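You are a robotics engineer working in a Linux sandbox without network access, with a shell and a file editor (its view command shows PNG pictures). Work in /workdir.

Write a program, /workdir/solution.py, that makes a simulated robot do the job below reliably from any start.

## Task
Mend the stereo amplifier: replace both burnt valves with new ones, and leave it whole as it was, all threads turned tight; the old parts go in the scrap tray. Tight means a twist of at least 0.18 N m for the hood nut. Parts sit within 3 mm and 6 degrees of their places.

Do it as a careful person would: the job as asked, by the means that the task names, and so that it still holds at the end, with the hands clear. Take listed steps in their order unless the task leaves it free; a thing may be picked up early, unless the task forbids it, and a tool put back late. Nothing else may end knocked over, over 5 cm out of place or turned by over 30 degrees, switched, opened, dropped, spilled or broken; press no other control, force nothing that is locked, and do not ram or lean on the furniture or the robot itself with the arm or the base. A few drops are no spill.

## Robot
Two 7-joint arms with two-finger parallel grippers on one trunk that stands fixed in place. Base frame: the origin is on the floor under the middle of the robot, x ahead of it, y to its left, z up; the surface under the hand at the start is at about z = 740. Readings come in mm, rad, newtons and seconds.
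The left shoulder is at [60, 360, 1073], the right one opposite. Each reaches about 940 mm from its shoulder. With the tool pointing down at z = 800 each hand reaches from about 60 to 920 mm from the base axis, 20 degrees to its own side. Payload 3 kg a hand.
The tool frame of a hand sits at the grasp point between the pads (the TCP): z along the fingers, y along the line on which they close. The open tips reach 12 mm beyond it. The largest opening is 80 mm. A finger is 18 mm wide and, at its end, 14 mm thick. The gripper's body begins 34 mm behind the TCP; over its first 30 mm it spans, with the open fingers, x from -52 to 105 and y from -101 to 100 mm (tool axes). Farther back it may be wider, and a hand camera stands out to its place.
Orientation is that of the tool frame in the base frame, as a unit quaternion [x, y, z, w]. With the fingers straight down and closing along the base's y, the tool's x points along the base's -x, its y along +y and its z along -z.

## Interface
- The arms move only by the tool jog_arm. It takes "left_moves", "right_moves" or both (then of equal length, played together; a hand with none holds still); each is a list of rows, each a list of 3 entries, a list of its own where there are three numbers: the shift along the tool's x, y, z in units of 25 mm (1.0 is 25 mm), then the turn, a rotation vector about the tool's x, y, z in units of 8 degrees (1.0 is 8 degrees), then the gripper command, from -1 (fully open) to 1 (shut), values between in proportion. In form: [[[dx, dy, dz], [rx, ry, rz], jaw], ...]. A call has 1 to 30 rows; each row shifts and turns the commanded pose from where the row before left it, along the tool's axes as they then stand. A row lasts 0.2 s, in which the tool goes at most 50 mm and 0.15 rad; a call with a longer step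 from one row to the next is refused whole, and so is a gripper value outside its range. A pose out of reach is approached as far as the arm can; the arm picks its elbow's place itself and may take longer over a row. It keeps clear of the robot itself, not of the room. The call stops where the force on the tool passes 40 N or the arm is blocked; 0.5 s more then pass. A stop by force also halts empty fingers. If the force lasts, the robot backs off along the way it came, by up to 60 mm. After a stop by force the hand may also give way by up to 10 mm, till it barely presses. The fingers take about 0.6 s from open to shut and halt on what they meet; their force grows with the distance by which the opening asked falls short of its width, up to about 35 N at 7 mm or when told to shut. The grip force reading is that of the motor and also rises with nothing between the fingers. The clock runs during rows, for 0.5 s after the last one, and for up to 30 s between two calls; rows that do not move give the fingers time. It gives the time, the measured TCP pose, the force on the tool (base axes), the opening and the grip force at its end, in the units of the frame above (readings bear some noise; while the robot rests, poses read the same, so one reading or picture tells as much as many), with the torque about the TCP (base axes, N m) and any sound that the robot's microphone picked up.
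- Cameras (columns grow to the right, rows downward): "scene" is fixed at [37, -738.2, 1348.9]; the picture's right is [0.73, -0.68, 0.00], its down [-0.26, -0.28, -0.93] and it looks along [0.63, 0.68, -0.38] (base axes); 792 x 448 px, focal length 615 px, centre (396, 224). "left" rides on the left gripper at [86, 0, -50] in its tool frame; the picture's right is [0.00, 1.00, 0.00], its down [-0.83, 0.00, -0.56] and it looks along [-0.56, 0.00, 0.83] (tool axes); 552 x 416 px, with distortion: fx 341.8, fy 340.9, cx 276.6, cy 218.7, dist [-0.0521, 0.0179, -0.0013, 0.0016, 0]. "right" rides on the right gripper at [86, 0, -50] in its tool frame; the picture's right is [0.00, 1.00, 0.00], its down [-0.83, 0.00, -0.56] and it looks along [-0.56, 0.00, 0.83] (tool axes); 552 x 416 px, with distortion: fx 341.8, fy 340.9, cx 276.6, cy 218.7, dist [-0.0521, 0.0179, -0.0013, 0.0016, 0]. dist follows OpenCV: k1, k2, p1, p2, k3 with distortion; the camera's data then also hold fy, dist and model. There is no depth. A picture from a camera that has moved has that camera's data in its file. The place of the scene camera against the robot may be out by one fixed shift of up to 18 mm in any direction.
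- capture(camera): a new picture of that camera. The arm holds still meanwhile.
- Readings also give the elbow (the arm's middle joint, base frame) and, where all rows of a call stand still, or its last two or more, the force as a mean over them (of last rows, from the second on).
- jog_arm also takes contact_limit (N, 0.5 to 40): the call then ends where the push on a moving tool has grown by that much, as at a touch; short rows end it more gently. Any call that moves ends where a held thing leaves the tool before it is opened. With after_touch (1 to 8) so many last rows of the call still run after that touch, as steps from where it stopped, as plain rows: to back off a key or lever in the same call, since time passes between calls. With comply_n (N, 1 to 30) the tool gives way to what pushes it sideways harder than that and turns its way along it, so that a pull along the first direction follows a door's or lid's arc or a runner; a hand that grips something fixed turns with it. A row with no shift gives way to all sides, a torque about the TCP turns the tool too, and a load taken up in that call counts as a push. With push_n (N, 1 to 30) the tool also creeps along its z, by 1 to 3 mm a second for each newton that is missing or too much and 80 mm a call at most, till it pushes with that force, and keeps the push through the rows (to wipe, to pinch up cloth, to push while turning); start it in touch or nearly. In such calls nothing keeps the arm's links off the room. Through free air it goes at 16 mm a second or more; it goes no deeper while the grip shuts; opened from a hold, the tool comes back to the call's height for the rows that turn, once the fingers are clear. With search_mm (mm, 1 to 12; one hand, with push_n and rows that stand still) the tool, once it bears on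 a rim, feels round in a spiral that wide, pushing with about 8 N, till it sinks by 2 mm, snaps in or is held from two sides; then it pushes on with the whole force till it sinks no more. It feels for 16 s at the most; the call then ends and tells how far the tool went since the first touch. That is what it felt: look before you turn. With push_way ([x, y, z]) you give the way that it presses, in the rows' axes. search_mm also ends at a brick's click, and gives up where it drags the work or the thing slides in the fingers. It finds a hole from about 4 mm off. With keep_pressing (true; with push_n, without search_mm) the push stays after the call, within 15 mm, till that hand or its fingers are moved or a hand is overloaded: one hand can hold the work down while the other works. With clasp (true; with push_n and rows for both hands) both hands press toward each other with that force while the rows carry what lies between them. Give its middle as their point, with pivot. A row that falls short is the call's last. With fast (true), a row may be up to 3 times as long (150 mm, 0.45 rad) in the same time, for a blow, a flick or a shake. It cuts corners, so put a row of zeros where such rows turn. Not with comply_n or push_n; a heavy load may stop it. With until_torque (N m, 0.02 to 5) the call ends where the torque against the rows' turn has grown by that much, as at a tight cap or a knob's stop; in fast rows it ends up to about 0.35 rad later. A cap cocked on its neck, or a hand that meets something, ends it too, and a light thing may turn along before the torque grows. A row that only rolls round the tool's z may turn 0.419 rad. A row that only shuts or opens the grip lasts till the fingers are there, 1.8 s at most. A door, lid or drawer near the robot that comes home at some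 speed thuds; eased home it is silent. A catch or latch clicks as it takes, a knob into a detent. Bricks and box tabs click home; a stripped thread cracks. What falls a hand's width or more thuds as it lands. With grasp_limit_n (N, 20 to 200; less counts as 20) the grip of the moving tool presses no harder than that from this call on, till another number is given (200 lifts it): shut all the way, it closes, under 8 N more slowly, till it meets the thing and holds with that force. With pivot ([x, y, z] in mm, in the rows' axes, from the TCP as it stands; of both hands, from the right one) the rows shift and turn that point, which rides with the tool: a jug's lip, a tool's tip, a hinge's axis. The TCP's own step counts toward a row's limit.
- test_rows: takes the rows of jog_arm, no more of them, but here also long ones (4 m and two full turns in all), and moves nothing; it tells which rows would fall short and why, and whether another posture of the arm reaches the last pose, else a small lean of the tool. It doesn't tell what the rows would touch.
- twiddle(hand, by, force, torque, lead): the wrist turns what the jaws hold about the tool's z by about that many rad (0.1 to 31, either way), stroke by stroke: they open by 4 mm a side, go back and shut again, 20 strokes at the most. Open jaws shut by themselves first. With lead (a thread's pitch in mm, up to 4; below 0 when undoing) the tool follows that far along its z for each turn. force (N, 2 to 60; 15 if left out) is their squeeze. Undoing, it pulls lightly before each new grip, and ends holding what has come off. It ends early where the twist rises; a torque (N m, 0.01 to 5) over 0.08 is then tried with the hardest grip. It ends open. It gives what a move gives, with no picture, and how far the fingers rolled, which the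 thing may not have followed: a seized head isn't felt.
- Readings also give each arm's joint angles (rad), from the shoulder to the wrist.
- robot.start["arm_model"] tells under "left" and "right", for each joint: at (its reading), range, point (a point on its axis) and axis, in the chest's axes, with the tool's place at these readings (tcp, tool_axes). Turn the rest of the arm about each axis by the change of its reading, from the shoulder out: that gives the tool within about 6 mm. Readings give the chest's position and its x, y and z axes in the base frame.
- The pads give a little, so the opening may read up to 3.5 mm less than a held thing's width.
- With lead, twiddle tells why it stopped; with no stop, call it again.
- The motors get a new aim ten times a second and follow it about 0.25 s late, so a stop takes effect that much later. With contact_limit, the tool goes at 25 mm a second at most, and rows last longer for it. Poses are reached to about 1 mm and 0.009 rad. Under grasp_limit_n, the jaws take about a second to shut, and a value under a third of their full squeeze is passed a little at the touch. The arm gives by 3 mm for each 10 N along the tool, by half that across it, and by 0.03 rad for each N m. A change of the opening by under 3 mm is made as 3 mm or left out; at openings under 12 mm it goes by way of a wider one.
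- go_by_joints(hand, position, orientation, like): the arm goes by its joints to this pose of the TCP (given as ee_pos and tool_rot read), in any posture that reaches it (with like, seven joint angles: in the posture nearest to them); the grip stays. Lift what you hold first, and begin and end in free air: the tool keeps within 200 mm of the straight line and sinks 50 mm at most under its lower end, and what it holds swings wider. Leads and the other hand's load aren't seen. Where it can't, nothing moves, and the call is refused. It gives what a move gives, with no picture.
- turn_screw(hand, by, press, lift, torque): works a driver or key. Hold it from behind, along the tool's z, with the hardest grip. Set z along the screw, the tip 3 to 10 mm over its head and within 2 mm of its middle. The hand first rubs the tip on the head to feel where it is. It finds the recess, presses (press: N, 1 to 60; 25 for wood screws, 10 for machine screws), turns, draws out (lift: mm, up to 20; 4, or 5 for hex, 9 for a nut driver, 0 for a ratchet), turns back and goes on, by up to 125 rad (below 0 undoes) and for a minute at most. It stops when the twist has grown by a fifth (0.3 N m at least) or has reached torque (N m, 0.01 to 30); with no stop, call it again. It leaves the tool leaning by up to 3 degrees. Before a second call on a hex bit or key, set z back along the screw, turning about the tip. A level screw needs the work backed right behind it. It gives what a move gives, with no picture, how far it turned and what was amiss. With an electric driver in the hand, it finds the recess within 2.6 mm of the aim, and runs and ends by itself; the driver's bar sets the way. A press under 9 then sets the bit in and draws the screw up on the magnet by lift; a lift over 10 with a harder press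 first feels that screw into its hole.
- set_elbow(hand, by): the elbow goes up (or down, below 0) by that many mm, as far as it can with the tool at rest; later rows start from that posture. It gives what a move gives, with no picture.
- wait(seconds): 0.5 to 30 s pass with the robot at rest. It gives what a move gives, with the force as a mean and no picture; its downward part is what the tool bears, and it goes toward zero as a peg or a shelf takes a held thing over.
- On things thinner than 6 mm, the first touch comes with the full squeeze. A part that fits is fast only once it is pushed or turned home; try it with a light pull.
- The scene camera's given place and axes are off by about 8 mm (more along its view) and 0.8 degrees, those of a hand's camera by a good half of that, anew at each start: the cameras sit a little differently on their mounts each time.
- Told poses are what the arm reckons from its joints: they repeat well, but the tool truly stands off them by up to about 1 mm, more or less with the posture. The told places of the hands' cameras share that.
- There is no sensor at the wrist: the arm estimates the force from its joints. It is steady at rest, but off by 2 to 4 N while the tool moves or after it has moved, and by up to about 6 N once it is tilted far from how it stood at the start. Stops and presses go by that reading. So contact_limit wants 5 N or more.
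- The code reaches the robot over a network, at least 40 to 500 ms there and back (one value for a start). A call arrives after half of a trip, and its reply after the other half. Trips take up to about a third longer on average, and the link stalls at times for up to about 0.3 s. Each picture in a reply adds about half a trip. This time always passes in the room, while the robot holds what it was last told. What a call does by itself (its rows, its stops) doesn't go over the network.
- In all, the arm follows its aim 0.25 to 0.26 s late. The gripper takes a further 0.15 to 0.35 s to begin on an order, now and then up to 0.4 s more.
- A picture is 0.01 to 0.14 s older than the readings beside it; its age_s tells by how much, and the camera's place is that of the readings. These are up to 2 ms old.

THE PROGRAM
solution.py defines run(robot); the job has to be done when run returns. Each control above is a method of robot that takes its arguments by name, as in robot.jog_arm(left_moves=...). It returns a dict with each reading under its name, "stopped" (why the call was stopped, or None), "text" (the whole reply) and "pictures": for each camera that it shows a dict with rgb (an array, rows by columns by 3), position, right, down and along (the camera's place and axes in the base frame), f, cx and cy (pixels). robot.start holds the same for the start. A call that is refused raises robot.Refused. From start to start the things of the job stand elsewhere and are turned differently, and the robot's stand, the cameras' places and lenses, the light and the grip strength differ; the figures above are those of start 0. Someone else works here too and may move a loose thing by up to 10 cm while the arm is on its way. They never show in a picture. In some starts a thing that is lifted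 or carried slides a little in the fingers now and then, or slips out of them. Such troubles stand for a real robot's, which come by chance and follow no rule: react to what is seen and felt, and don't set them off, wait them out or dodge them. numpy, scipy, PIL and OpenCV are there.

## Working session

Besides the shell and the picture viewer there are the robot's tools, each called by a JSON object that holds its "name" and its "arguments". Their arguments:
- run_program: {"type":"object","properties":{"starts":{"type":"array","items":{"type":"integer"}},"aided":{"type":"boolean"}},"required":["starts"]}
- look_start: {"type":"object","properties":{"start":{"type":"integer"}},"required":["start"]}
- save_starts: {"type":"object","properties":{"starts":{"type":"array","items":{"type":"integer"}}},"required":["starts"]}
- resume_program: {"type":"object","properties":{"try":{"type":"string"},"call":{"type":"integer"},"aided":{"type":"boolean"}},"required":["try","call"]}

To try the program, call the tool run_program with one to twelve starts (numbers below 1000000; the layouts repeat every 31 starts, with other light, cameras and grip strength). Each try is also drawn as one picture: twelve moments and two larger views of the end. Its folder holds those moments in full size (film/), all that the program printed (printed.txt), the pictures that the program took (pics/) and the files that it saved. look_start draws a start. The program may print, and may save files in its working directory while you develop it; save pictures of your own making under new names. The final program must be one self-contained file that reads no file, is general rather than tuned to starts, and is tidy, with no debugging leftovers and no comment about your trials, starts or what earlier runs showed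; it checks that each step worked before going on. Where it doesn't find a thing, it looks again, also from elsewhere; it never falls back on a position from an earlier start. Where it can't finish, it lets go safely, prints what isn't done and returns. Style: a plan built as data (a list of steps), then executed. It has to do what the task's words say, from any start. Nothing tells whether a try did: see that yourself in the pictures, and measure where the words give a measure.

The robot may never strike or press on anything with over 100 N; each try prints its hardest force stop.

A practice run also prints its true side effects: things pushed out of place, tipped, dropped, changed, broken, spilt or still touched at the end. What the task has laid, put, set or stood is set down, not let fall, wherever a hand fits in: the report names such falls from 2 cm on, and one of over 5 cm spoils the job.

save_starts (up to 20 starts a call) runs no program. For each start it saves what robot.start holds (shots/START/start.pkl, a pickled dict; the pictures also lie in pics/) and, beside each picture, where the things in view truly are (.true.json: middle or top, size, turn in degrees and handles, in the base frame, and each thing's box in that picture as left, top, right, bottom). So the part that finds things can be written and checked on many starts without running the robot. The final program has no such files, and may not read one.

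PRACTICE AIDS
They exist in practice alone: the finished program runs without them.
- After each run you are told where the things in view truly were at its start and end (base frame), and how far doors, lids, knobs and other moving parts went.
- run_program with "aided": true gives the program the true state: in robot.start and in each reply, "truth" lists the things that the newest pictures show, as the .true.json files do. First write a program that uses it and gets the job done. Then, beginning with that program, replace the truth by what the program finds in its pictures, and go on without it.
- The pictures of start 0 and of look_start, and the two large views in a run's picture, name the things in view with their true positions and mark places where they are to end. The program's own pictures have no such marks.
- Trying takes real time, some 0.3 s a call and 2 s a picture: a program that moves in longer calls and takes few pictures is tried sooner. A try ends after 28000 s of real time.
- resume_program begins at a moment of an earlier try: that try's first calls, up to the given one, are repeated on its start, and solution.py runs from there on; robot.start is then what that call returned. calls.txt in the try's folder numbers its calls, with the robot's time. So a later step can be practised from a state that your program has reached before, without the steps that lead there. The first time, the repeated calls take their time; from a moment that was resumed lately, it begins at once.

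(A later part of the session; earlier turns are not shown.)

```bash
cd /workdir && cat parts/30_vision.py parts/40_hand.py
```

```text
# ---------------------------------------------------------------- seeing

CAMERA = Pose((86.3, 0, -50.45), turn(Y, -34.25) @ turn(Z, 90))     # a hand's camera in the tool's frame

GREY = vec(0.09, -0.05, 4.82)                 # the mat's usual colour: log red/green, log blue/green, log green
COLOURS = {"grey": ((-0.04, -0.05, -0.7), (0.05, 0.04, 0.4)), "green": ((-0.5, -0.22, -1.5), (-0.08, -0.03, 0.5)),
           "red": ((0.45, -0.25, -2.0), (2.0, 0.05, 0.5)), "wood": ((0.1, -0.5, -0.6), (0.33, -0.27, 0.8)),
           "brass": ((-0.15, -1.3, -1.5), (0.55, -0.53, 1.0)), "cream": ((-0.06, -0.26, -0.3), (0.11, -0.12, 1.0)),
           "brown": ((0.27, -0.27, -2.0), (0.62, -0.07, -0.3)), "dark": ((-0.06, -0.25, -3.0), (0.15, 0.08, -0.3)),
           "soot": ((0.05, -0.23, -3.0), (0.4, -0.04, -0.7)), "pale": ((-0.08, -0.1, -0.4), (0.2, 0.04, 1.0)),
           "steel": ((-0.1, -0.14, -1.2), (0.12, 0.05, 1.0))}


class View:
    """One picture, undistorted, with the place of its camera."""

    def __init__(self, picture, mount=Pose(), opening=None, slack=np.zeros(3)):
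        self.told = Pose(picture["position"], np.transpose([picture["right"], picture["down"], picture["along"]]))
        self.mount, self.slack, self.maps = mount, slack, {}
        self.focal = vec(picture["f"], picture.get("fy", picture["f"]))
        self.centre = vec(picture["cx"], picture["cy"])
        matrix = np.array([[self.focal[0], 0, self.centre[0]], [0, self.focal[1], self.centre[1]], [0, 0, 1]])
        rgb = cv2.undistort(np.float32(picture["rgb"]), matrix, np.array(picture.get("dist", np.zeros(5))))
        self.image = np.log(rgb + 20)
        self.size = vec(*rgb.shape[1::-1])
        self.fingers = None if opening is None else gripper(round(opening, 1))

    @property
    def camera(self):
        return (self.told @ self.mount).shifted(self.slack)

    @property
    def tool(self):
        return (self.told @ CAMERA.inverse()).shifted(self.slack)

    def project(self, points):
        """Pixels of the points, whether they lie in the picture, and the points in the camera's frame."""
        local = self.camera.inverse()(points)
        pixels = local[..., :2] / np.maximum(local[..., 2:], 1) * self.focal + self.centre
        return pixels, (local[..., 2] > 20) & ((pixels > 4) & (pixels < self.size - 5)).all(-1), local

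    def across(self, local, tangents):
        """Unit normals, in the picture, of edges through these points of the camera's frame."""
        normal = np.cross(local, tangents @ self.camera.R)[..., :2]
        return normal / (np.linalg.norm(normal, axis=-1, keepdims=True) + 1e-9)

    def colours(self):
        r, g, b = cv2.split(cv2.GaussianBlur(self.image, None, 1.0))
        return cv2.merge([r - g, b - g, g])

    def layer(self, what, blur):
        """A map of how well each pixel matches a colour or, for None, of the edges' doubled direction."""
        if (what, blur) not in self.maps:
            if what:
                low, high = np.float32(COLOURS[what] + GREY)
                colours = self.colours()
                off = (colours - np.clip(colours, low, high)) / np.float32((0.025, 0.03, 0.12))
                values = np.exp(-0.5 * np.sum(off ** 2, 2))
            else:
                dy, dx = np.gradient(cv2.GaussianBlur(self.image, None, 0.5 + 0.3 * blur), axis=(0, 1))
                xx, yy, xy = np.sum(dx * dx, 2), np.sum(dy * dy, 2), np.sum(dx * dy, 2)
                values = cv2.merge([xx - yy, 2 * xy]) / (xx + yy + (0.09 / (1 + blur)) ** 2)[..., None]
            self.maps[what, blur] = cv2.GaussianBlur(values, None, 0.7 * blur)
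        return self.maps[what, blur]

    def read(self, what, blur, pixels):
        column, row = np.moveaxis(np.clip(pixels + 0.5, 0, self.size - 1).astype(int), -1, 0)
        return self.layer(what, blur)[row, column]

    def hidden(self, points, things):
        """Which of the points lie behind one of the things, or behind the fingers."""
        things = things + [Thing(self.fingers, self.tool)] if self.fingers else things
        way = unit(self.camera.p - points)
        rays = np.stack([points + 2.5 * way, self.camera.p - 50 * way])
        return np.any([np.zeros(len(points))] + [t.kind.pierced(*t.pose.inverse()(rays)) for t in things], 0)

    def steps(self, pixels, normals, reach):
        """Where the picture changes along each normal: offsets in pixels, and strengths from 0 to 1."""
        offsets = np.arange(-reach - 1.5, reach + 1.6, 0.5)
        spots = pixels[:, None] + offsets[:, None] * normals[:, None]
        profile = sum(cv2.remap(self.image, np.float32(spots + k * normals[:, None, ::-1] * (1, -1)), None,
                                cv2.INTER_LINEAR, borderMode=cv2.BORDER_REPLICATE) for k in (-1, 0, 1)) / 3
        slope = np.linalg.norm(profile[:, 4:] - profile[:, :-4], axis=2)
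        before, here, after = slope[:, :-2], slope[:, 1:-1], slope[:, 2:]
        fraction = 0.5 * (before - after) / np.minimum(before - 2 * here + after, -1e-6)
        peak = (here > before) & (here >= after)
        return offsets[3:-3] + 0.5 * fraction * peak, peak * here ** 3 / (here ** 3 + 0.16 ** 3)


def facing(p, R, camera):
    """Axes of turned things, rolled about their z till their x points toward the camera."""
    z = R[..., 2]
    y = unit(np.cross(z, camera - p) + 1e-9)
    return np.stack([np.cross(y, z), y, z], -1)


def outline(thing, view, others):
    """The thing's edge marks that the view can show: places and directions."""
    edges, pose, camera = thing.kind.edges, thing.pose, view.camera.p
    if thing.kind.turned:
        pose = Pose(pose.p, facing(pose.p, pose.R, camera))
    eye, points = pose.inverse()(camera), edges[:, :3].copy()
    if thing.kind.turned:
        lean = np.minimum(edges[:, 12] / eye[0], 1)
        points += np.c_[edges[:, 12] * lean, points[:, 1] * (np.sqrt(1 - lean ** 2) - 1), 0 * lean]
    sight = unit(eye - points)
    seen = np.maximum(np.sum(sight * edges[:, 6:9], 1), np.sum(sight * edges[:, 9:12], 1)) > 0.1
    points, tangents = pose(points), edges[:, 3:6] @ pose.R.T
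    seen &= view.project(points)[1]
    if others is not None:
        seen[seen] = ~view.hidden(points[seen], others)
    return points[seen], tangents[seen]


def fit(views, groups, others=(), reach=8, mount=None, slack=0.01):
    """Moves groups of things till their edges lie on those of the pictures.

    A group is its things, a frame, and how far it may shift (mm) and turn (degrees) in that frame.
    With mount, the camera's seat on the hand is fitted too; slack is how far each view's place may be out.
    Gives for each group the share of its marks that found an edge, and their number."""
    spread = np.concatenate([s for _, _, s in groups] + [np.zeros(6) if mount is None else mount]
                            + [np.full(3 * len(views), slack)]) + 1e-4
    total, seat = np.zeros(len(spread)), 6 * len(groups)
    everything = list(others) + [t for things, _, _ in groups for t in things]
    frames = [pose for _, pose, _ in groups]
    for width in np.r_[np.geomspace(reach, 2, 5), 2]:
        found = []
        for v, view in enumerate(views):
            parts = [(g, outline(t, view, everything)) for g, group in enumerate(groups) for t in group[0]]
            if mount is not None:
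                parts.append((-1, outline(Thing(view.fingers, view.tool), view, None)))
            for g, (points, tangents) in (part for part in parts if len(part[1][0])):
                pixels, _, local = view.project(points)
                normals = view.across(local, tangents)
                flat = normals * view.focal / local[:, 2:]
                pull = np.c_[flat, -np.sum(flat * local[:, :2], 1) / local[:, 2]] @ view.camera.R.T
                J = np.zeros((len(points), len(spread)))
                bodies = [(seat, view.camera, -1)] + ([(6 * g, frames[g], 1)] if g >= 0 else [])
                for column, pose, sign in bodies:
                    J[:, column:column + 6] = sign * np.c_[pull @ pose.R, np.radians(np.cross(points - pose.p, pull) @ pose.R)]
                J[:, seat + 6 + 3 * v:seat + 9 + 3 * v] = -pull * (g >= 0)
                play = np.maximum(0.4 * view.focal[0] / local[:, 2:], 1.2)         # pixels that a mark may be off
                found.append((J, *view.steps(pixels, normals, np.ceil(1.5 * width)), play, np.full(len(J), g)))
        if not found:
            return [(0.0, 0)] * (len(groups) + (mount is not None))
        J, offsets, strengths, play, owners = map(np.concatenate, zip(*found))
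        change = np.zeros(len(spread))
        for blur in width * vec(0.6, 0.5, 0.4, 0.35):
            likely = strengths * np.exp(-0.5 * ((offsets - (J @ change)[:, None]) / blur) ** 2)
            weight = likely.sum(1) / (likely.sum(1) + 0.25) / (0.4 + 0.4 * blur) ** 2
            target = (likely * offsets).sum(1) / (likely.sum(1) + 1e-9)
            change = np.linalg.solve(J.T @ (weight[:, None] * J) + np.diag(spread ** -2.0),
                                     J.T @ (weight * target) - total / spread ** 2)
        total += change
        for g, (things, _, _) in enumerate(groups):
            shift = frames[g].nudged(change[6 * g:]) @ frames[g].inverse()
            frames[g] = shift @ frames[g]
            for thing in things:
                thing.pose = shift @ thing.pose
        for v, view in enumerate(views):
            view.mount, view.slack = view.mount.nudged(change[seat:]), view.slack + change[seat + 6 + 3 * v:][:3]
    support = (strengths * (abs(offsets - (J @ change)[:, None]) < play)).max(1)
    return [(support[owners == g].sum() / max(np.sum(owners == g), 1), np.sum(owners == g))
            for g in list(range(len(groups))) + [-1] * (mount is not None)]


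def rate(kind, p, R, views, blur, most=70):
    """For many poses of a kind: how well its edges, and how well its colours, agree with the pictures."""
    edges = kind.edges[::len(kind.edges) // most + 1]
    sums = np.zeros((1 + len(kind.patches), 2, len(p)))
    for view in views:
        axes = facing(p, R, view.camera.p) if kind.turned else R
        eye, across = np.einsum("nij,ni->nj", axes, view.camera.p - p), axes.transpose(0, 2, 1)
        pixels, seen, local = view.project(p[:, None] + edges[:, :3] @ across)
        seen &= np.maximum(*(eye @ n.T - np.sum(n * edges[:, :3], 1) for n in (edges[:, 6:9], edges[:, 9:12]))) > 0
        x, y = np.moveaxis(view.across(local, edges[:, 3:6] @ across), -1, 0)
        grain = view.read(None, blur, pixels)
        sums[0] += np.sum(seen * (grain[..., 0] * (x * x - y * y) + grain[..., 1] * 2 * x * y), 1), seen.sum(1)
        for total, (colour, _, points, normal) in zip(sums[1:], kind.patches):
            pixels, seen, _ = view.project(p[:, None] + points @ across)
            if normal is not None:
                seen &= eye @ normal[:, None] > points @ normal
            total += np.sum(seen * view.read(colour, blur, pixels), 1), seen.sum(1)
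    fewest = 0.5 * vec(len(edges), *(len(patch[2]) for patch in kind.patches))
    means = sums[:, 0] / np.maximum(sums[:, 1], fewest[:, None])
    weights = vec(*(patch[1] for patch in kind.patches))
    return means[0], weights @ means[1:] / max(np.maximum(weights, 0).sum(), 1)


def hone(kind, views, p, R, jitter, axes=np.eye(3), count=1):
    """Breeds the best of the given poses, shaken along the axes by less and less; gives the winners."""
    chance = np.random.default_rng(0)
    ends = np.array([kind.low, kind.high]) * (Z if kind.turned else 1)
    cell = np.ptp(kind.edges[:, :3], axis=0).max() / 6
    for blur, keep, scale in ((4, 120, 1.0), (3, 50, 0.7), (2, 24, 0.4), (1.5, 12, 0.2), (1, count, 0)):
        score = np.concatenate([sum(rate(kind, p[i:i + 3000], R[i:i + 3000], views, blur))
                                for i in range(0, len(p), 3000)])
        spans = (p[:, None] + ends @ R.transpose(0, 2, 1)).reshape(-1, 6)
        best = []
        while len(best) < keep and score.max() > -9:
            best.append(score.argmax())
            score[np.linalg.norm(spans - spans[best[-1]], axis=1) < cell * (1.3 - scale * 0.6)] = -9
        if not scale:
            return [Pose(p[i], R[i]) for i in best]
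        brood = 3000 // len(best)
        p, R = np.repeat(p[best], brood, 0), np.repeat(R[best], brood, 0)
        noise = chance.normal(size=(len(p), 6)) * jitter * scale * (np.arange(len(p)) % brood > 0)[:, None]
        twist = Rotation.from_rotvec(np.radians(noise[:, 3:] @ axes.T)).as_matrix()
        p, R = p + noise[:, :3] @ axes.T + (R - twist @ R) @ kind.anchor, twist @ R


def search(kind, views, spots, attitudes, jitter, count=1):
    """The likeliest poses of a kind whose first colour patch lies at one of the spots, best first."""
    looks = [(view.read(kind.patches[0][0], 3, pixels), seen)
             for view in views for pixels, seen, _ in [view.project(spots)]]
    match = sum(value * seen for value, seen in looks) / np.maximum(sum(seen for _, seen in looks), 1)
    spots = np.random.default_rng(0).permutation(spots[match > 0.25])[:60000 // len(attitudes)]
    if not len(spots):
        return []
    R = np.tile(attitudes, (len(spots), 1, 1))
    return hone(kind, views, np.repeat(spots, len(attitudes), 0) - R @ kind.anchor, R, jitter, count=count)


def seat(views):
    """A first guess of how the camera sits on its hand, from where the fingers show."""
    best = np.zeros(3)
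    for step, count, blur in ((2.0, 8, 4), (0.7, 4, 2)):
        shifts = best + step * np.mgrid[(slice(-count, count + 1),) * 3].reshape(3, -1).T
        score = sum(rate(v.fingers, v.tool.p - shifts @ v.told.R.T, np.tile(v.tool.R, (len(shifts), 1, 1)), [v], blur)[0]
                    for v in views)
        best = shifts[score.argmax()]
    return Pose(best)


# ---------------------------------------------------------------- hands

PITCH = 1.0                                   # mm, of the hood nut's thread
WIDEST = 71                                   # mm of opening: so the fingers still fit into the hood's two holes


class Trouble(Exception):
    """A step went otherwise than meant."""


class Hand:
    def __init__(self, robot, name):
        self.robot, self.name, start = robot, name, robot.start
        self.chain = Chain(start["arm_model"][name], Pose(start["chest position"], np.transpose(start["chest axes"])))
        self.berth = Pose((330, 480 * np.sign(self.chain.shoulder[1]), 1230), DOWN)
        self.bias = np.zeros(3)                  # makes the told places of this hand's camera agree with the other's
        self.offset = np.zeros(3)                # makes the tool's readings agree with its camera's places
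        self.load = self.hold = None             # the held thing, and the grasp that holds it
        self.snags = []                          # poses that the hand could not get to
        self.note(start)
        self.aim, self.opening, self.parked, self.calibrated = self.pose, WIDEST, False, False
        self.mount = seat([View(start["pictures"][name], opening=self.width)])

    def note(self, reply):
        """Takes in the readings of a reply; gives the reason why its call was stopped."""
        self.reply, stopped = reply, reply.get("stopped") or ""
        self.pose = Pose(self.offset + reply[self.name + "_ee_pos"],
                         Rotation.from_quat(reply[self.name + "_tool_rot"]).as_matrix())
        self.width, self.joints = reply[self.name + "_width"], np.array(reply[self.name + "_joint angles"])
        if self.load:
            self.load.pose = self.pose @ self.hold.tool.inverse()
            if "left the tool" in stopped or self.width < self.hold.width - 8:
                thing, self.load, self.aim = self.load, None, self.pose
                thing.known = False
                raise Trouble(f"the {thing.kind.name} slipped out of the fingers")
        return stopped

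    def rows(self, poses):
        steps = [a.inverse() @ b for a, b in zip([self.aim] + poses, poses)]
        return {self.name + "_moves": [[list(s.p / 25), list(np.degrees(Rotation.from_matrix(s.R).as_rotvec()) / 8),
                                        float(1 - min(self.opening, WIDEST) / 40)] for s in steps]}

    def follow(self, poses, **options):
        """Jogs through the poses; gives the reason if the arm was stopped or fell short."""
        self.parked = False
        for part in (poses[n:n + 30] for n in range(0, len(poses), 30)):
            stopped = self.note(self.robot.jog_arm(**self.rows(part), **options))
            shift, twist = apart(part[-1], self.pose)
            self.aim = self.pose if stopped or shift > 1.5 or twist > 0.8 else part[-1]
            if stopped or "push_n" not in options and (shift > 8 or twist > 4):
                if "blocked" in stopped or not stopped:
                    self.snags.append(poses[-1])
                return stopped or "the arm fell short"
        return ""

    def reaches(self, poses):
        """Asks the robot whether its arm would follow these poses."""
        few = poses[::-1][::len(poses) // 30 + 1][::-1]
        return "every row is in reach" in self.robot.test_rows(**self.rows(few))["text"]

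    def move(self, goal, step, **options):
        return self.follow(sweep(self.aim, goal, step), **options)

    def grip(self, opening):
        self.opening = opening
        self.follow([self.aim])

    def let_go(self, opening):
        self.load = None
        self.grip(opening)

    def press(self, force, search):
        """Presses straight down, feeling round for the hole."""
        self.follow([self.aim] * 5, push_n=force, search_mm=search, push_way=list(-self.aim.R[2]))
        self.aim = self.pose

    def twiddle(self, nut, by, **options):
        """Turns the nut down its thread (up, below 0) and notes how far it went; gives the reason for a stop."""
        self.load = None
        stopped = self.note(self.robot.twiddle(hand=self.name, by=by, force=25, lead=PITCH * np.sign(by), **options))
        self.aim, self.opening = self.pose, 0 if self.width < 30 else self.width
        nut.pose = nut.pose.shifted(-self.reply.get("fingers rolled", 0) / (2 * np.pi) * PITCH * Z)
        return stopped

    def look(self):
        self.follow([self.aim] * 3)
        picture = self.robot.capture(camera=self.name)["pictures"][self.name]
        view = View(picture, self.mount, self.width, self.bias)
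        self.correct(view.tool.p - self.pose.p)
        return view

    def correct(self, by):
        self.offset, self.aim = self.offset + by, self.aim.shifted(by)
        self.note(self.reply)

    def postures(self, poses, things):
        """For each pose: the joint angles, and how far the middle of the links stays from the things (0: no reach)."""
        q, reached, links = self.chain.solve(poses)
        return q, reached * gap(links, things, 100.0).min(1)

    def ease(self, poses, things):
        """For each pose, the cost of the arm's posture there; infinite if out of reach or too near the things."""
        q, room = self.postures(poses, things)
        wound = abs(q[:, 6] - self.chain.neutral) / self.chain.play
        cost = (4 * np.maximum(0.45 - q[:, 5], 0) * (0.5 + abs(q[:, 4])) + 3 * np.maximum(1.0 - q[:, 3], 0)
                + 0.3 * q[:, 4] ** 2 + 0.1 * wound ** 2 + 9 * np.maximum(wound - 0.75, 0) + (100 - room) / 15)
        for snag in self.snags:
            cost += [4 * (np.linalg.norm(a(Z * -150) - snag(Z * -150)) < 50) for a in poses]
        return np.where((room > 76) & (wound < 0.9), cost, np.inf)

    def route(self, stops, things):
        """Straight legs through the stops, each rolled the way round that the last joint allows; or None."""
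        poses, wound = [], self.joints[6] - self.chain.neutral
        for a, b in (leg for leg in zip(stops, stops[1:]) if max(apart(*leg)) > 0.01 or len(stops) == 2):
            short = roll_between(a, b)
            for roll in (short, short - np.sign(short) * 2 * np.pi):
                leg = sweep(a, b, 30, roll)
                q, room = self.postures([a] + leg, things)
                q[:, 6] = np.unwrap(np.r_[wound, q[:, 6] - self.chain.neutral])[1:]
                if (room[1:].min() > 68 and abs(np.diff(q, axis=0)).max() < 0.6
                        and abs(q[:, 6]).max() < max(0.95 * self.chain.play, abs(q[0, 6]) + 0.1)):
                    break
            else:
                return None
            poses, wound = poses + leg + [b] * int(apart(a, b)[0] > 45), q[-1, 6]
        return poses
```

```bash
cd /workdir && cat parts/45_plan.py
```

```text
# ---------------------------------------------------------------- planning grips

Grasp = namedtuple("Grasp", "tool width cost")             # tool: its pose in the thing's frame
Stance = namedtuple("Stance", "cost goal grasp tool")      # the thing's pose, and the tool's that holds it there
Plan = namedtuple("Plan", "cost hand pick place")
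USUAL, FIRM, MAKESHIFT = range(3)                          # ranks of grasps
MAT_HEIGHT = 748
STAND_OFF = 55                                             # mm from which a hand comes in along its fingers
OUTPOSTS = vec((108, 0, -50), (-52, 0, -47), *product((-21, 21), (-93, 93), [-34]))        # corners of the gripper's body
LIFT = 44                                                  # mm at which things are carried: just over the tray's rim


def bulk(opening, load):
    """Points on the gripper and on its load, which is given in the tool's frame."""
    return np.vstack([gripper(round(opening)).skin] + ([load.pose(load.kind.skin)] if load else []))


def clearance(poses, things, opening, load=None, most=6.0):
    """For each pose, the least gap between the things and the gripper with its load."""
    points = bulk(opening, load)
    margin = 3.0 * (points[:, 2] < -34.5)                  # the body's points lie farther apart than the fingers'
    gaps = (gap(placed(points[::17], poses), things, most + 3) - margin[::17]).min(1)
    free, spikes = np.flatnonzero(gaps > -3), np.vstack([t.pose(t.kind.spikes) for t in things] + [-100 * Z])
    for part in (free[n:n + 100] for n in range(0, len(free), 100)):
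        some = [poses[i] for i in part]
        pricks = gap(placed(spikes, [a.inverse() for a in some]), [Thing(gripper(round(opening)), Pose())], most)
        gaps[part] = np.minimum((gap(placed(points, some), things, most + 3) - margin).min(1), pricks.min(1))
    return gaps


def detours(start, goal, centre):
    """Lists of stops from start to goal: straight, then ever higher, drawn in toward the centre, and upright."""
    yield [start, goal]
    for upright, inward, height in product((False, True), (0, 0.5, 1), (120, 170, 220, 280, 340)):
        up, over = (a.shifted(max(MAT_HEIGHT + height - a.p[2], 0) * (Z + inward * unit((centre - a.p) * (1, 1, 0))))
                    for a in (start, goal))
        yield [start, up, *[swung(a, a.p, -Z) for a in (up, over) if upright], over, goal]


def lowest(spots, shapes, things):
    """For each spot and each shape (points about the spot): how low the spot may be, with the shape clear of things."""
    def cells(points):
        return tuple(np.moveaxis(np.clip(points[..., :2] / 4 + 400, 0, 799).astype(int), -1, 0))

    skyline, points = np.zeros((800, 800)), np.vstack([t.pose(t.kind.skin) for t in things])
    np.maximum.at(skyline, cells(points), points[:, 2] + 14)
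    skyline = cv2.dilate(skyline, cv2.getStructuringElement(cv2.MORPH_ELLIPSE, (7, 7)))
    return np.stack([(skyline[cells(spots[..., None, :] + shape)] - shape[:, 2]).max(-1) for shape in shapes], -1)


def cheapest_path(tolls, first, last):
    """The cells of a grid, from neighbour to neighbour, whose tolls sum to the least."""
    costs = np.full(tolls.shape, np.inf)
    costs[last] = 0
    for _ in range(2 * sum(tolls.shape)):
        costs = np.minimum(costs, minimum_filter(costs, 3) + tolls)
    path, cells = [first], np.moveaxis(np.indices(tolls.shape), 0, -1)
    while path[-1] != last:
        near = tuple(slice(max(n - 1, 0), n + 2) for n in path[-1])
        path.append(tuple(cells[near].reshape(-1, tolls.ndim)[costs[near].argmin()]))
    return path


def lowered(hand, poses, load, things, hazard):
    """Stops for the move that the poses make, on the way that keeps the load low and the hazard small."""
    start, goal, points = poses[0], poses[-1], bulk(hand.width, load)
    turns = np.array([a.R for a, b in zip(poses, poses[1:]) if apart(a, b)[1] > 0.01] + [goal.R])
    aside = np.arange(-112, 113, 14)[:, None]
    spots = np.linspace(start.p, goal.p, 2 + int(apart(start, goal)[0] / 26))[:, None]
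    spots = spots + aside * unit(np.cross(Z, goal.p - start.p) + 1e-6 * X)
    heights = np.maximum(lowest(spots, [points @ R.T for R in turns], things), min(start.p[2], goal.p[2]))

    def pose(cell, height):
        return Pose((*spots[cell[:2]][:2], height), turns[cell[2]])

    strain = hand.ease([pose(*item) for item in np.ndenumerate(heights)], things).reshape(heights.shape)
    tolls = (((heights - MAT_HEIGHT) / 70) ** 2 + hazard(spots[:, :, None] + turns @ load.pose.p)
             + abs(aside) / 250 + np.minimum(strain, 20))
    path = cheapest_path(tolls, (0, len(aside) // 2, 0), (len(spots) - 1, len(aside) // 2, len(turns) - 1))
    z = maximum_filter1d([start.p[2], *(heights[cell] for cell in path), goal.p[2]], 3)[1:-1]
    z = np.minimum(np.maximum.accumulate(z), np.maximum.accumulate(z[::-1])[::-1])             # up once, down once
    return [start, *map(pose, path, z), goal]


@cache
def grasps(kind, worst):
    """The ways to hold a kind of thing. A lean above zero puts the camera on the side of its foot."""
    if kind is HOOD:
        ways = [(side, lean, (0, y, -7), 0, 44, abs(y) / 15 + abs(lean) / 20, y == lean == 0, abs(y) < 30)
                for side in (90, -90) for lean in (-40, -20, 0, 20, 40) for y in (-48, -24, 0, 24, 48)]
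    elif kind is NUT:
        ways = [(0, lean, (0, 0, 0), back, 26, (lean != 0) + abs(back - 7.5) / 3, lean == 0 and back == 7.5, False)
                for lean in (-160, -135, -90, -45, -20, 0, 20, 45, 90, 135, 160, 180) for back in (4, 7.5, 11)]
    else:
        ways = [(0, lean, (0, 0, z), back, width, cost + back ** 2 / 45 + 4 * (back > 13) + 1.5 * (abs(lean) < 20),
                 (lean, z, back) == (45, 14, 7), -20 < lean < 70 and z > 0 and back < 8)
                for lean in (-120, -105, -90, -75, -60, -15, 0, 15, 30, 45, 55, 65, 75, 90, 105, 120, 135)
                for z, width, cost in ((-20, 32, 0.3), (6, 28, 0), (14, 28, 0.15), (22, 28, 0.5), (30, 28, 1.2))
                for back in (0, 4, 7, 10, 13, 16, 18)]
    found = [Grasp(Pose(p, turn(Z, side) @ turn(Y, -lean) @ DOWN) @ Pose((0, 0, -back)), width, cost)
             for side, lean, p, back, width, cost, usual, firm in ways if (usual, usual or firm, True)[worst]]
    found = [g for g in found if clearance([g.tool], [Thing(kind, Pose())], g.width + 3)[0] > 0.8]
    if kind is HOOD and worst == MAKESHIFT:                # with a finger in each of its holes
        found += [Grasp(Pose(z * Z, turn(Z, side) @ DOWN), 56, 3 + z / 5) for side in (0, 180) for z in (-6, 0, 4)]
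    return found


def sift(hand, poses, things):
    """The cost of the arm's posture at each pose; infinite where the gripper plainly runs into something."""
    costs = np.where(gap(placed(gripper(30).skin[::11], poses), things, 1.0).min(1) > 0, 0, np.inf)
    free = np.flatnonzero(costs == 0)
    if len(free):
        costs[free] = hand.ease([poses[i] for i in free], things)
    return costs


def crowding(hand, poses, widths, things):
    """The cost of coming in to each pose along the fingers and of leaving it straight up; infinite if blocked."""
    sight = gap(placed(line(CAMERA.p, 0.2 * CAMERA.p, 6), poses), things, 13.0).min(1)
    costs = 0.2 * (13 - sight)                             # for what stands between the camera and the fingers
    for back, up in ((0, 0), (20, 0), (STAND_OFF, 0), (0, STAND_OFF)):
        for width in set(widths[np.isfinite(costs)]):
            free = np.flatnonzero(np.isfinite(costs) & (widths == width))
            moved = [poses[i].shifted(up * Z - back * poses[i].axis) for i in free]
            gaps = clearance(moved, things, width + 5)
            costs[free] += np.where(gaps > 0.3, 0.2 * np.maximum(4 - gaps, 0) ** 2 * (back + up == 0), np.inf)
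            if back + up == STAND_OFF:
                costs[free] += 0.2 * hand.ease(moved, things)
    return costs


def stances(hand, kind, goals, ways, things, limit=25):
    """Yields, cheapest first, how the hand can hold a thing at the goals (pose, cost), once per goal and grasp."""
    if not goals or not ways:
        return
    p, R = np.array([a.p for a, _ in goals]), np.array([a.R for a, _ in goals])
    if kind.turned:
        R = facing(p, R, p + vec(1, 0, 1000))
    R = R[:, None] @ np.array([turn(Z, a) for a in np.arange(0, 360, 7.5 if kind.turned else 360)])
    ups = np.einsum("isk,jkl->isjl", R[:, :, 2], np.array([g.tool.R for g in ways]))       # z in the tool's axes
    heights = p[:, 2, None, None] + R[:, :, 2] @ np.array([g.tool.p for g in ways]).T
    _, side, ahead = np.moveaxis(ups, -1, 0)
    fits = (ahead < -0.2) & (abs(side) < 0.5)
    fits[fits] = heights[fits] + (ups[fits] @ OUTPOSTS.T).min(1) > MAT_HEIGHT - 6
    goal, spin, way = np.nonzero(fits)
    costs = (vec(*(cost for _, cost in goals))[goal] + vec(*(g.cost for g in ways))[way]
             + 4 * abs(side[fits]) + 1.5 * (1 + ahead[fits]) ** 2)
    widths, stage = vec(*(g.width for g in ways))[way], np.zeros(len(costs), int)
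    while len(costs) and costs.min() < limit:
        first = costs.argmin()
        batch = np.flatnonzero((stage == stage[first]) & (costs < limit))
        batch = batch[np.argsort(costs[batch], kind="stable")][:(1000, 60, 1)[stage[first]]]
        poses = [Pose(p[goal[k]], R[goal[k], spin[k]]) @ ways[way[k]].tool for k in batch]
        if stage[first] == 2:
            yield Stance(costs[first], goals[goal[first]][0], ways[way[first]], poses[0])
            costs[(goal == goal[first]) & (way == way[first])] = np.inf
        else:
            costs[batch] += crowding(hand, poses, widths[batch], things) if stage[first] else sift(hand, poses, things)
            stage[batch] += 1


def plan_move(hand, thing, goals, ways, things, limit=25):
    """The cheapest way for the hand to take the thing and bring it to one of the goals; or None."""
    picks = {s.grasp.tool: s for s in islice(stances(hand, thing.kind, [(thing.pose, 0)], ways, things, limit), 40)}
    ways = [s.grasp._replace(cost=s.cost) for s in picks.values()]
    for place in stances(hand, thing.kind, goals, ways, things, limit):
        return Plan(place.cost, hand, picks[place.grasp.tool], place)
    return None


def plan_halts(hand, kind, halts, goals, rank, things):
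    """Those halts (pose, cost) from which a grasp of that rank brings a thing on to a goal, with the whole cost."""
    ways = [s.grasp._replace(cost=s.cost) for s in islice(stances(hand, kind, goals, grasps(kind, rank), things), 10)]
    return [(s.goal, s.cost) for s in islice(stances(hand, kind, halts, ways, things), 40)]


def at_rest(thing, grounds, eye):
    """Yields poses in which a valve or the nut would rest on the grounds, and look from the eye much as it does."""
    level, sight = unit(thing.pose.axis * (1, 1, 0) + 1e-9), unit(thing.pose.p - eye)
    ways = [(Z, 8), (-Z, 8), (level, 13)] if thing.kind is NUT else [(Z, 30), (unit(level - 0.035 * Z), 15.5)]
    for (axis, height), floor in product(ways, tops(thing.pose.p[None], grounds)[:, 2]):
        depth = (floor + height - thing.pose.p[2]) / min(sight[2], -0.1)
        if abs(depth) < 18 and axis @ thing.pose.axis > (0.85 if thing.kind is NUT else 0.94):
            yield swung(thing.pose, thing.pose.p + depth * sight, axis)


def borne(thing, things):
    """Whether the things bear it as it stands, without its being sunk in them."""
    points = thing.pose(thing.kind.skin)
    gaps = gap(points, things, 5.0)
    feet = (points - thing.pose.p)[gaps < 3.5]
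    return len(feet) > 0 and (feet @ circle(1, 0, 8).T).max(0).min() > -8 and np.mean(gaps < -4) < 0.1


def free_places(thing, bench, things, shoulders, tilt):
    """Poses (with costs) in which to let go of the thing on the mat, so tilted; the roomy and near ones cheapest."""
    kind = thing.kind
    attitudes = [turn(Z, bench.pose.yaw + a) @ turn(X, tilt) for a in range(0, 360, 20 if tilt else 45)]
    attitudes = attitudes[:1] if kind.turned and not tilt else attitudes
    spots = bench.pose(area(-128, 128, -376, 376, -np.min(kind.skin @ attitudes[0][2]), 16))
    poses = [Pose(p, R) for p in spots for R in attitudes]
    points = placed(kind.skin[::len(kind.skin) // 25], poses)
    room = gap(points, [t for t in things if t is not bench], 60.0).min(1)
    room = np.minimum(room, 10 + (BENCH.high - abs(bench.pose.inverse()(points)))[..., :2].min((1, 2)))

    def away(point):
        return np.repeat(np.linalg.norm((spots - point)[:, :2], axis=1), len(attitudes))

    near, far = np.sort([away(shoulder) for shoulder in shoulders], 0)
    costs = (60 - room) ** 2 / 800 + away(thing.pose.p) / 400 + np.maximum(near - 690, 0) / 35
    for valve in (t for t in things if t.kind is NEW and not tilt):        # leave room for handling the valves,
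        costs += np.maximum(1 - away(valve.pose.p) / 300, 0) + (far < 860)         # and for passing them on
    return [(poses[i], costs[i]) for i in np.flatnonzero(room > 17)]


def toppled(pose, tilt):
    """A lying valve raised about its spigot's tip, till its axis is that many degrees from upright."""
    tip = pose((0, 0, NEW.low[2])) - 12 * Z * min((92 - tilt) / 20, 1)
    axis = unit(pose.axis * (1, 1, 0)) * np.sin(np.radians(tilt)) + Z * np.cos(np.radians(tilt))
    return swung(pose, tip - axis * NEW.low[2], axis)


def tray_places(tray, things):
    """Poses (with costs) in which to let go of a valve in the tray: flat if the hand fits in, and to one side."""
    poses = [tray.pose @ Pose((x, y, 20), turn(Z, a) @ turn(Y, 92))
             for x in range(-36, 37, 12) for y in range(-48, 49, 12) for a in range(0, 360, 90)]
    walls = gap(placed(BURNT.skin, [a.shifted(12 * Z) for a in poses]), [tray], 8.0).min(1)
    others = gap(placed(BURNT.skin, poses), [t for t in things if t.kind is BURNT], 20.0).min(1)
    aside = vec(*(np.linalg.norm(np.cross(a.p - tray.pose.p, a.axis)[2]) for a in poses))
    costs = np.where(others > 2, (20 - others) / 20, 4 - others / 4) + (8 - walls) / 8 + (48 - aside) / 40
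    return [(toppled(poses[i], tilt), costs[i] + (92 - tilt) / 15)
            for i in np.flatnonzero(walls > 5) for tilt in (92, 78, 64, 50)]
```

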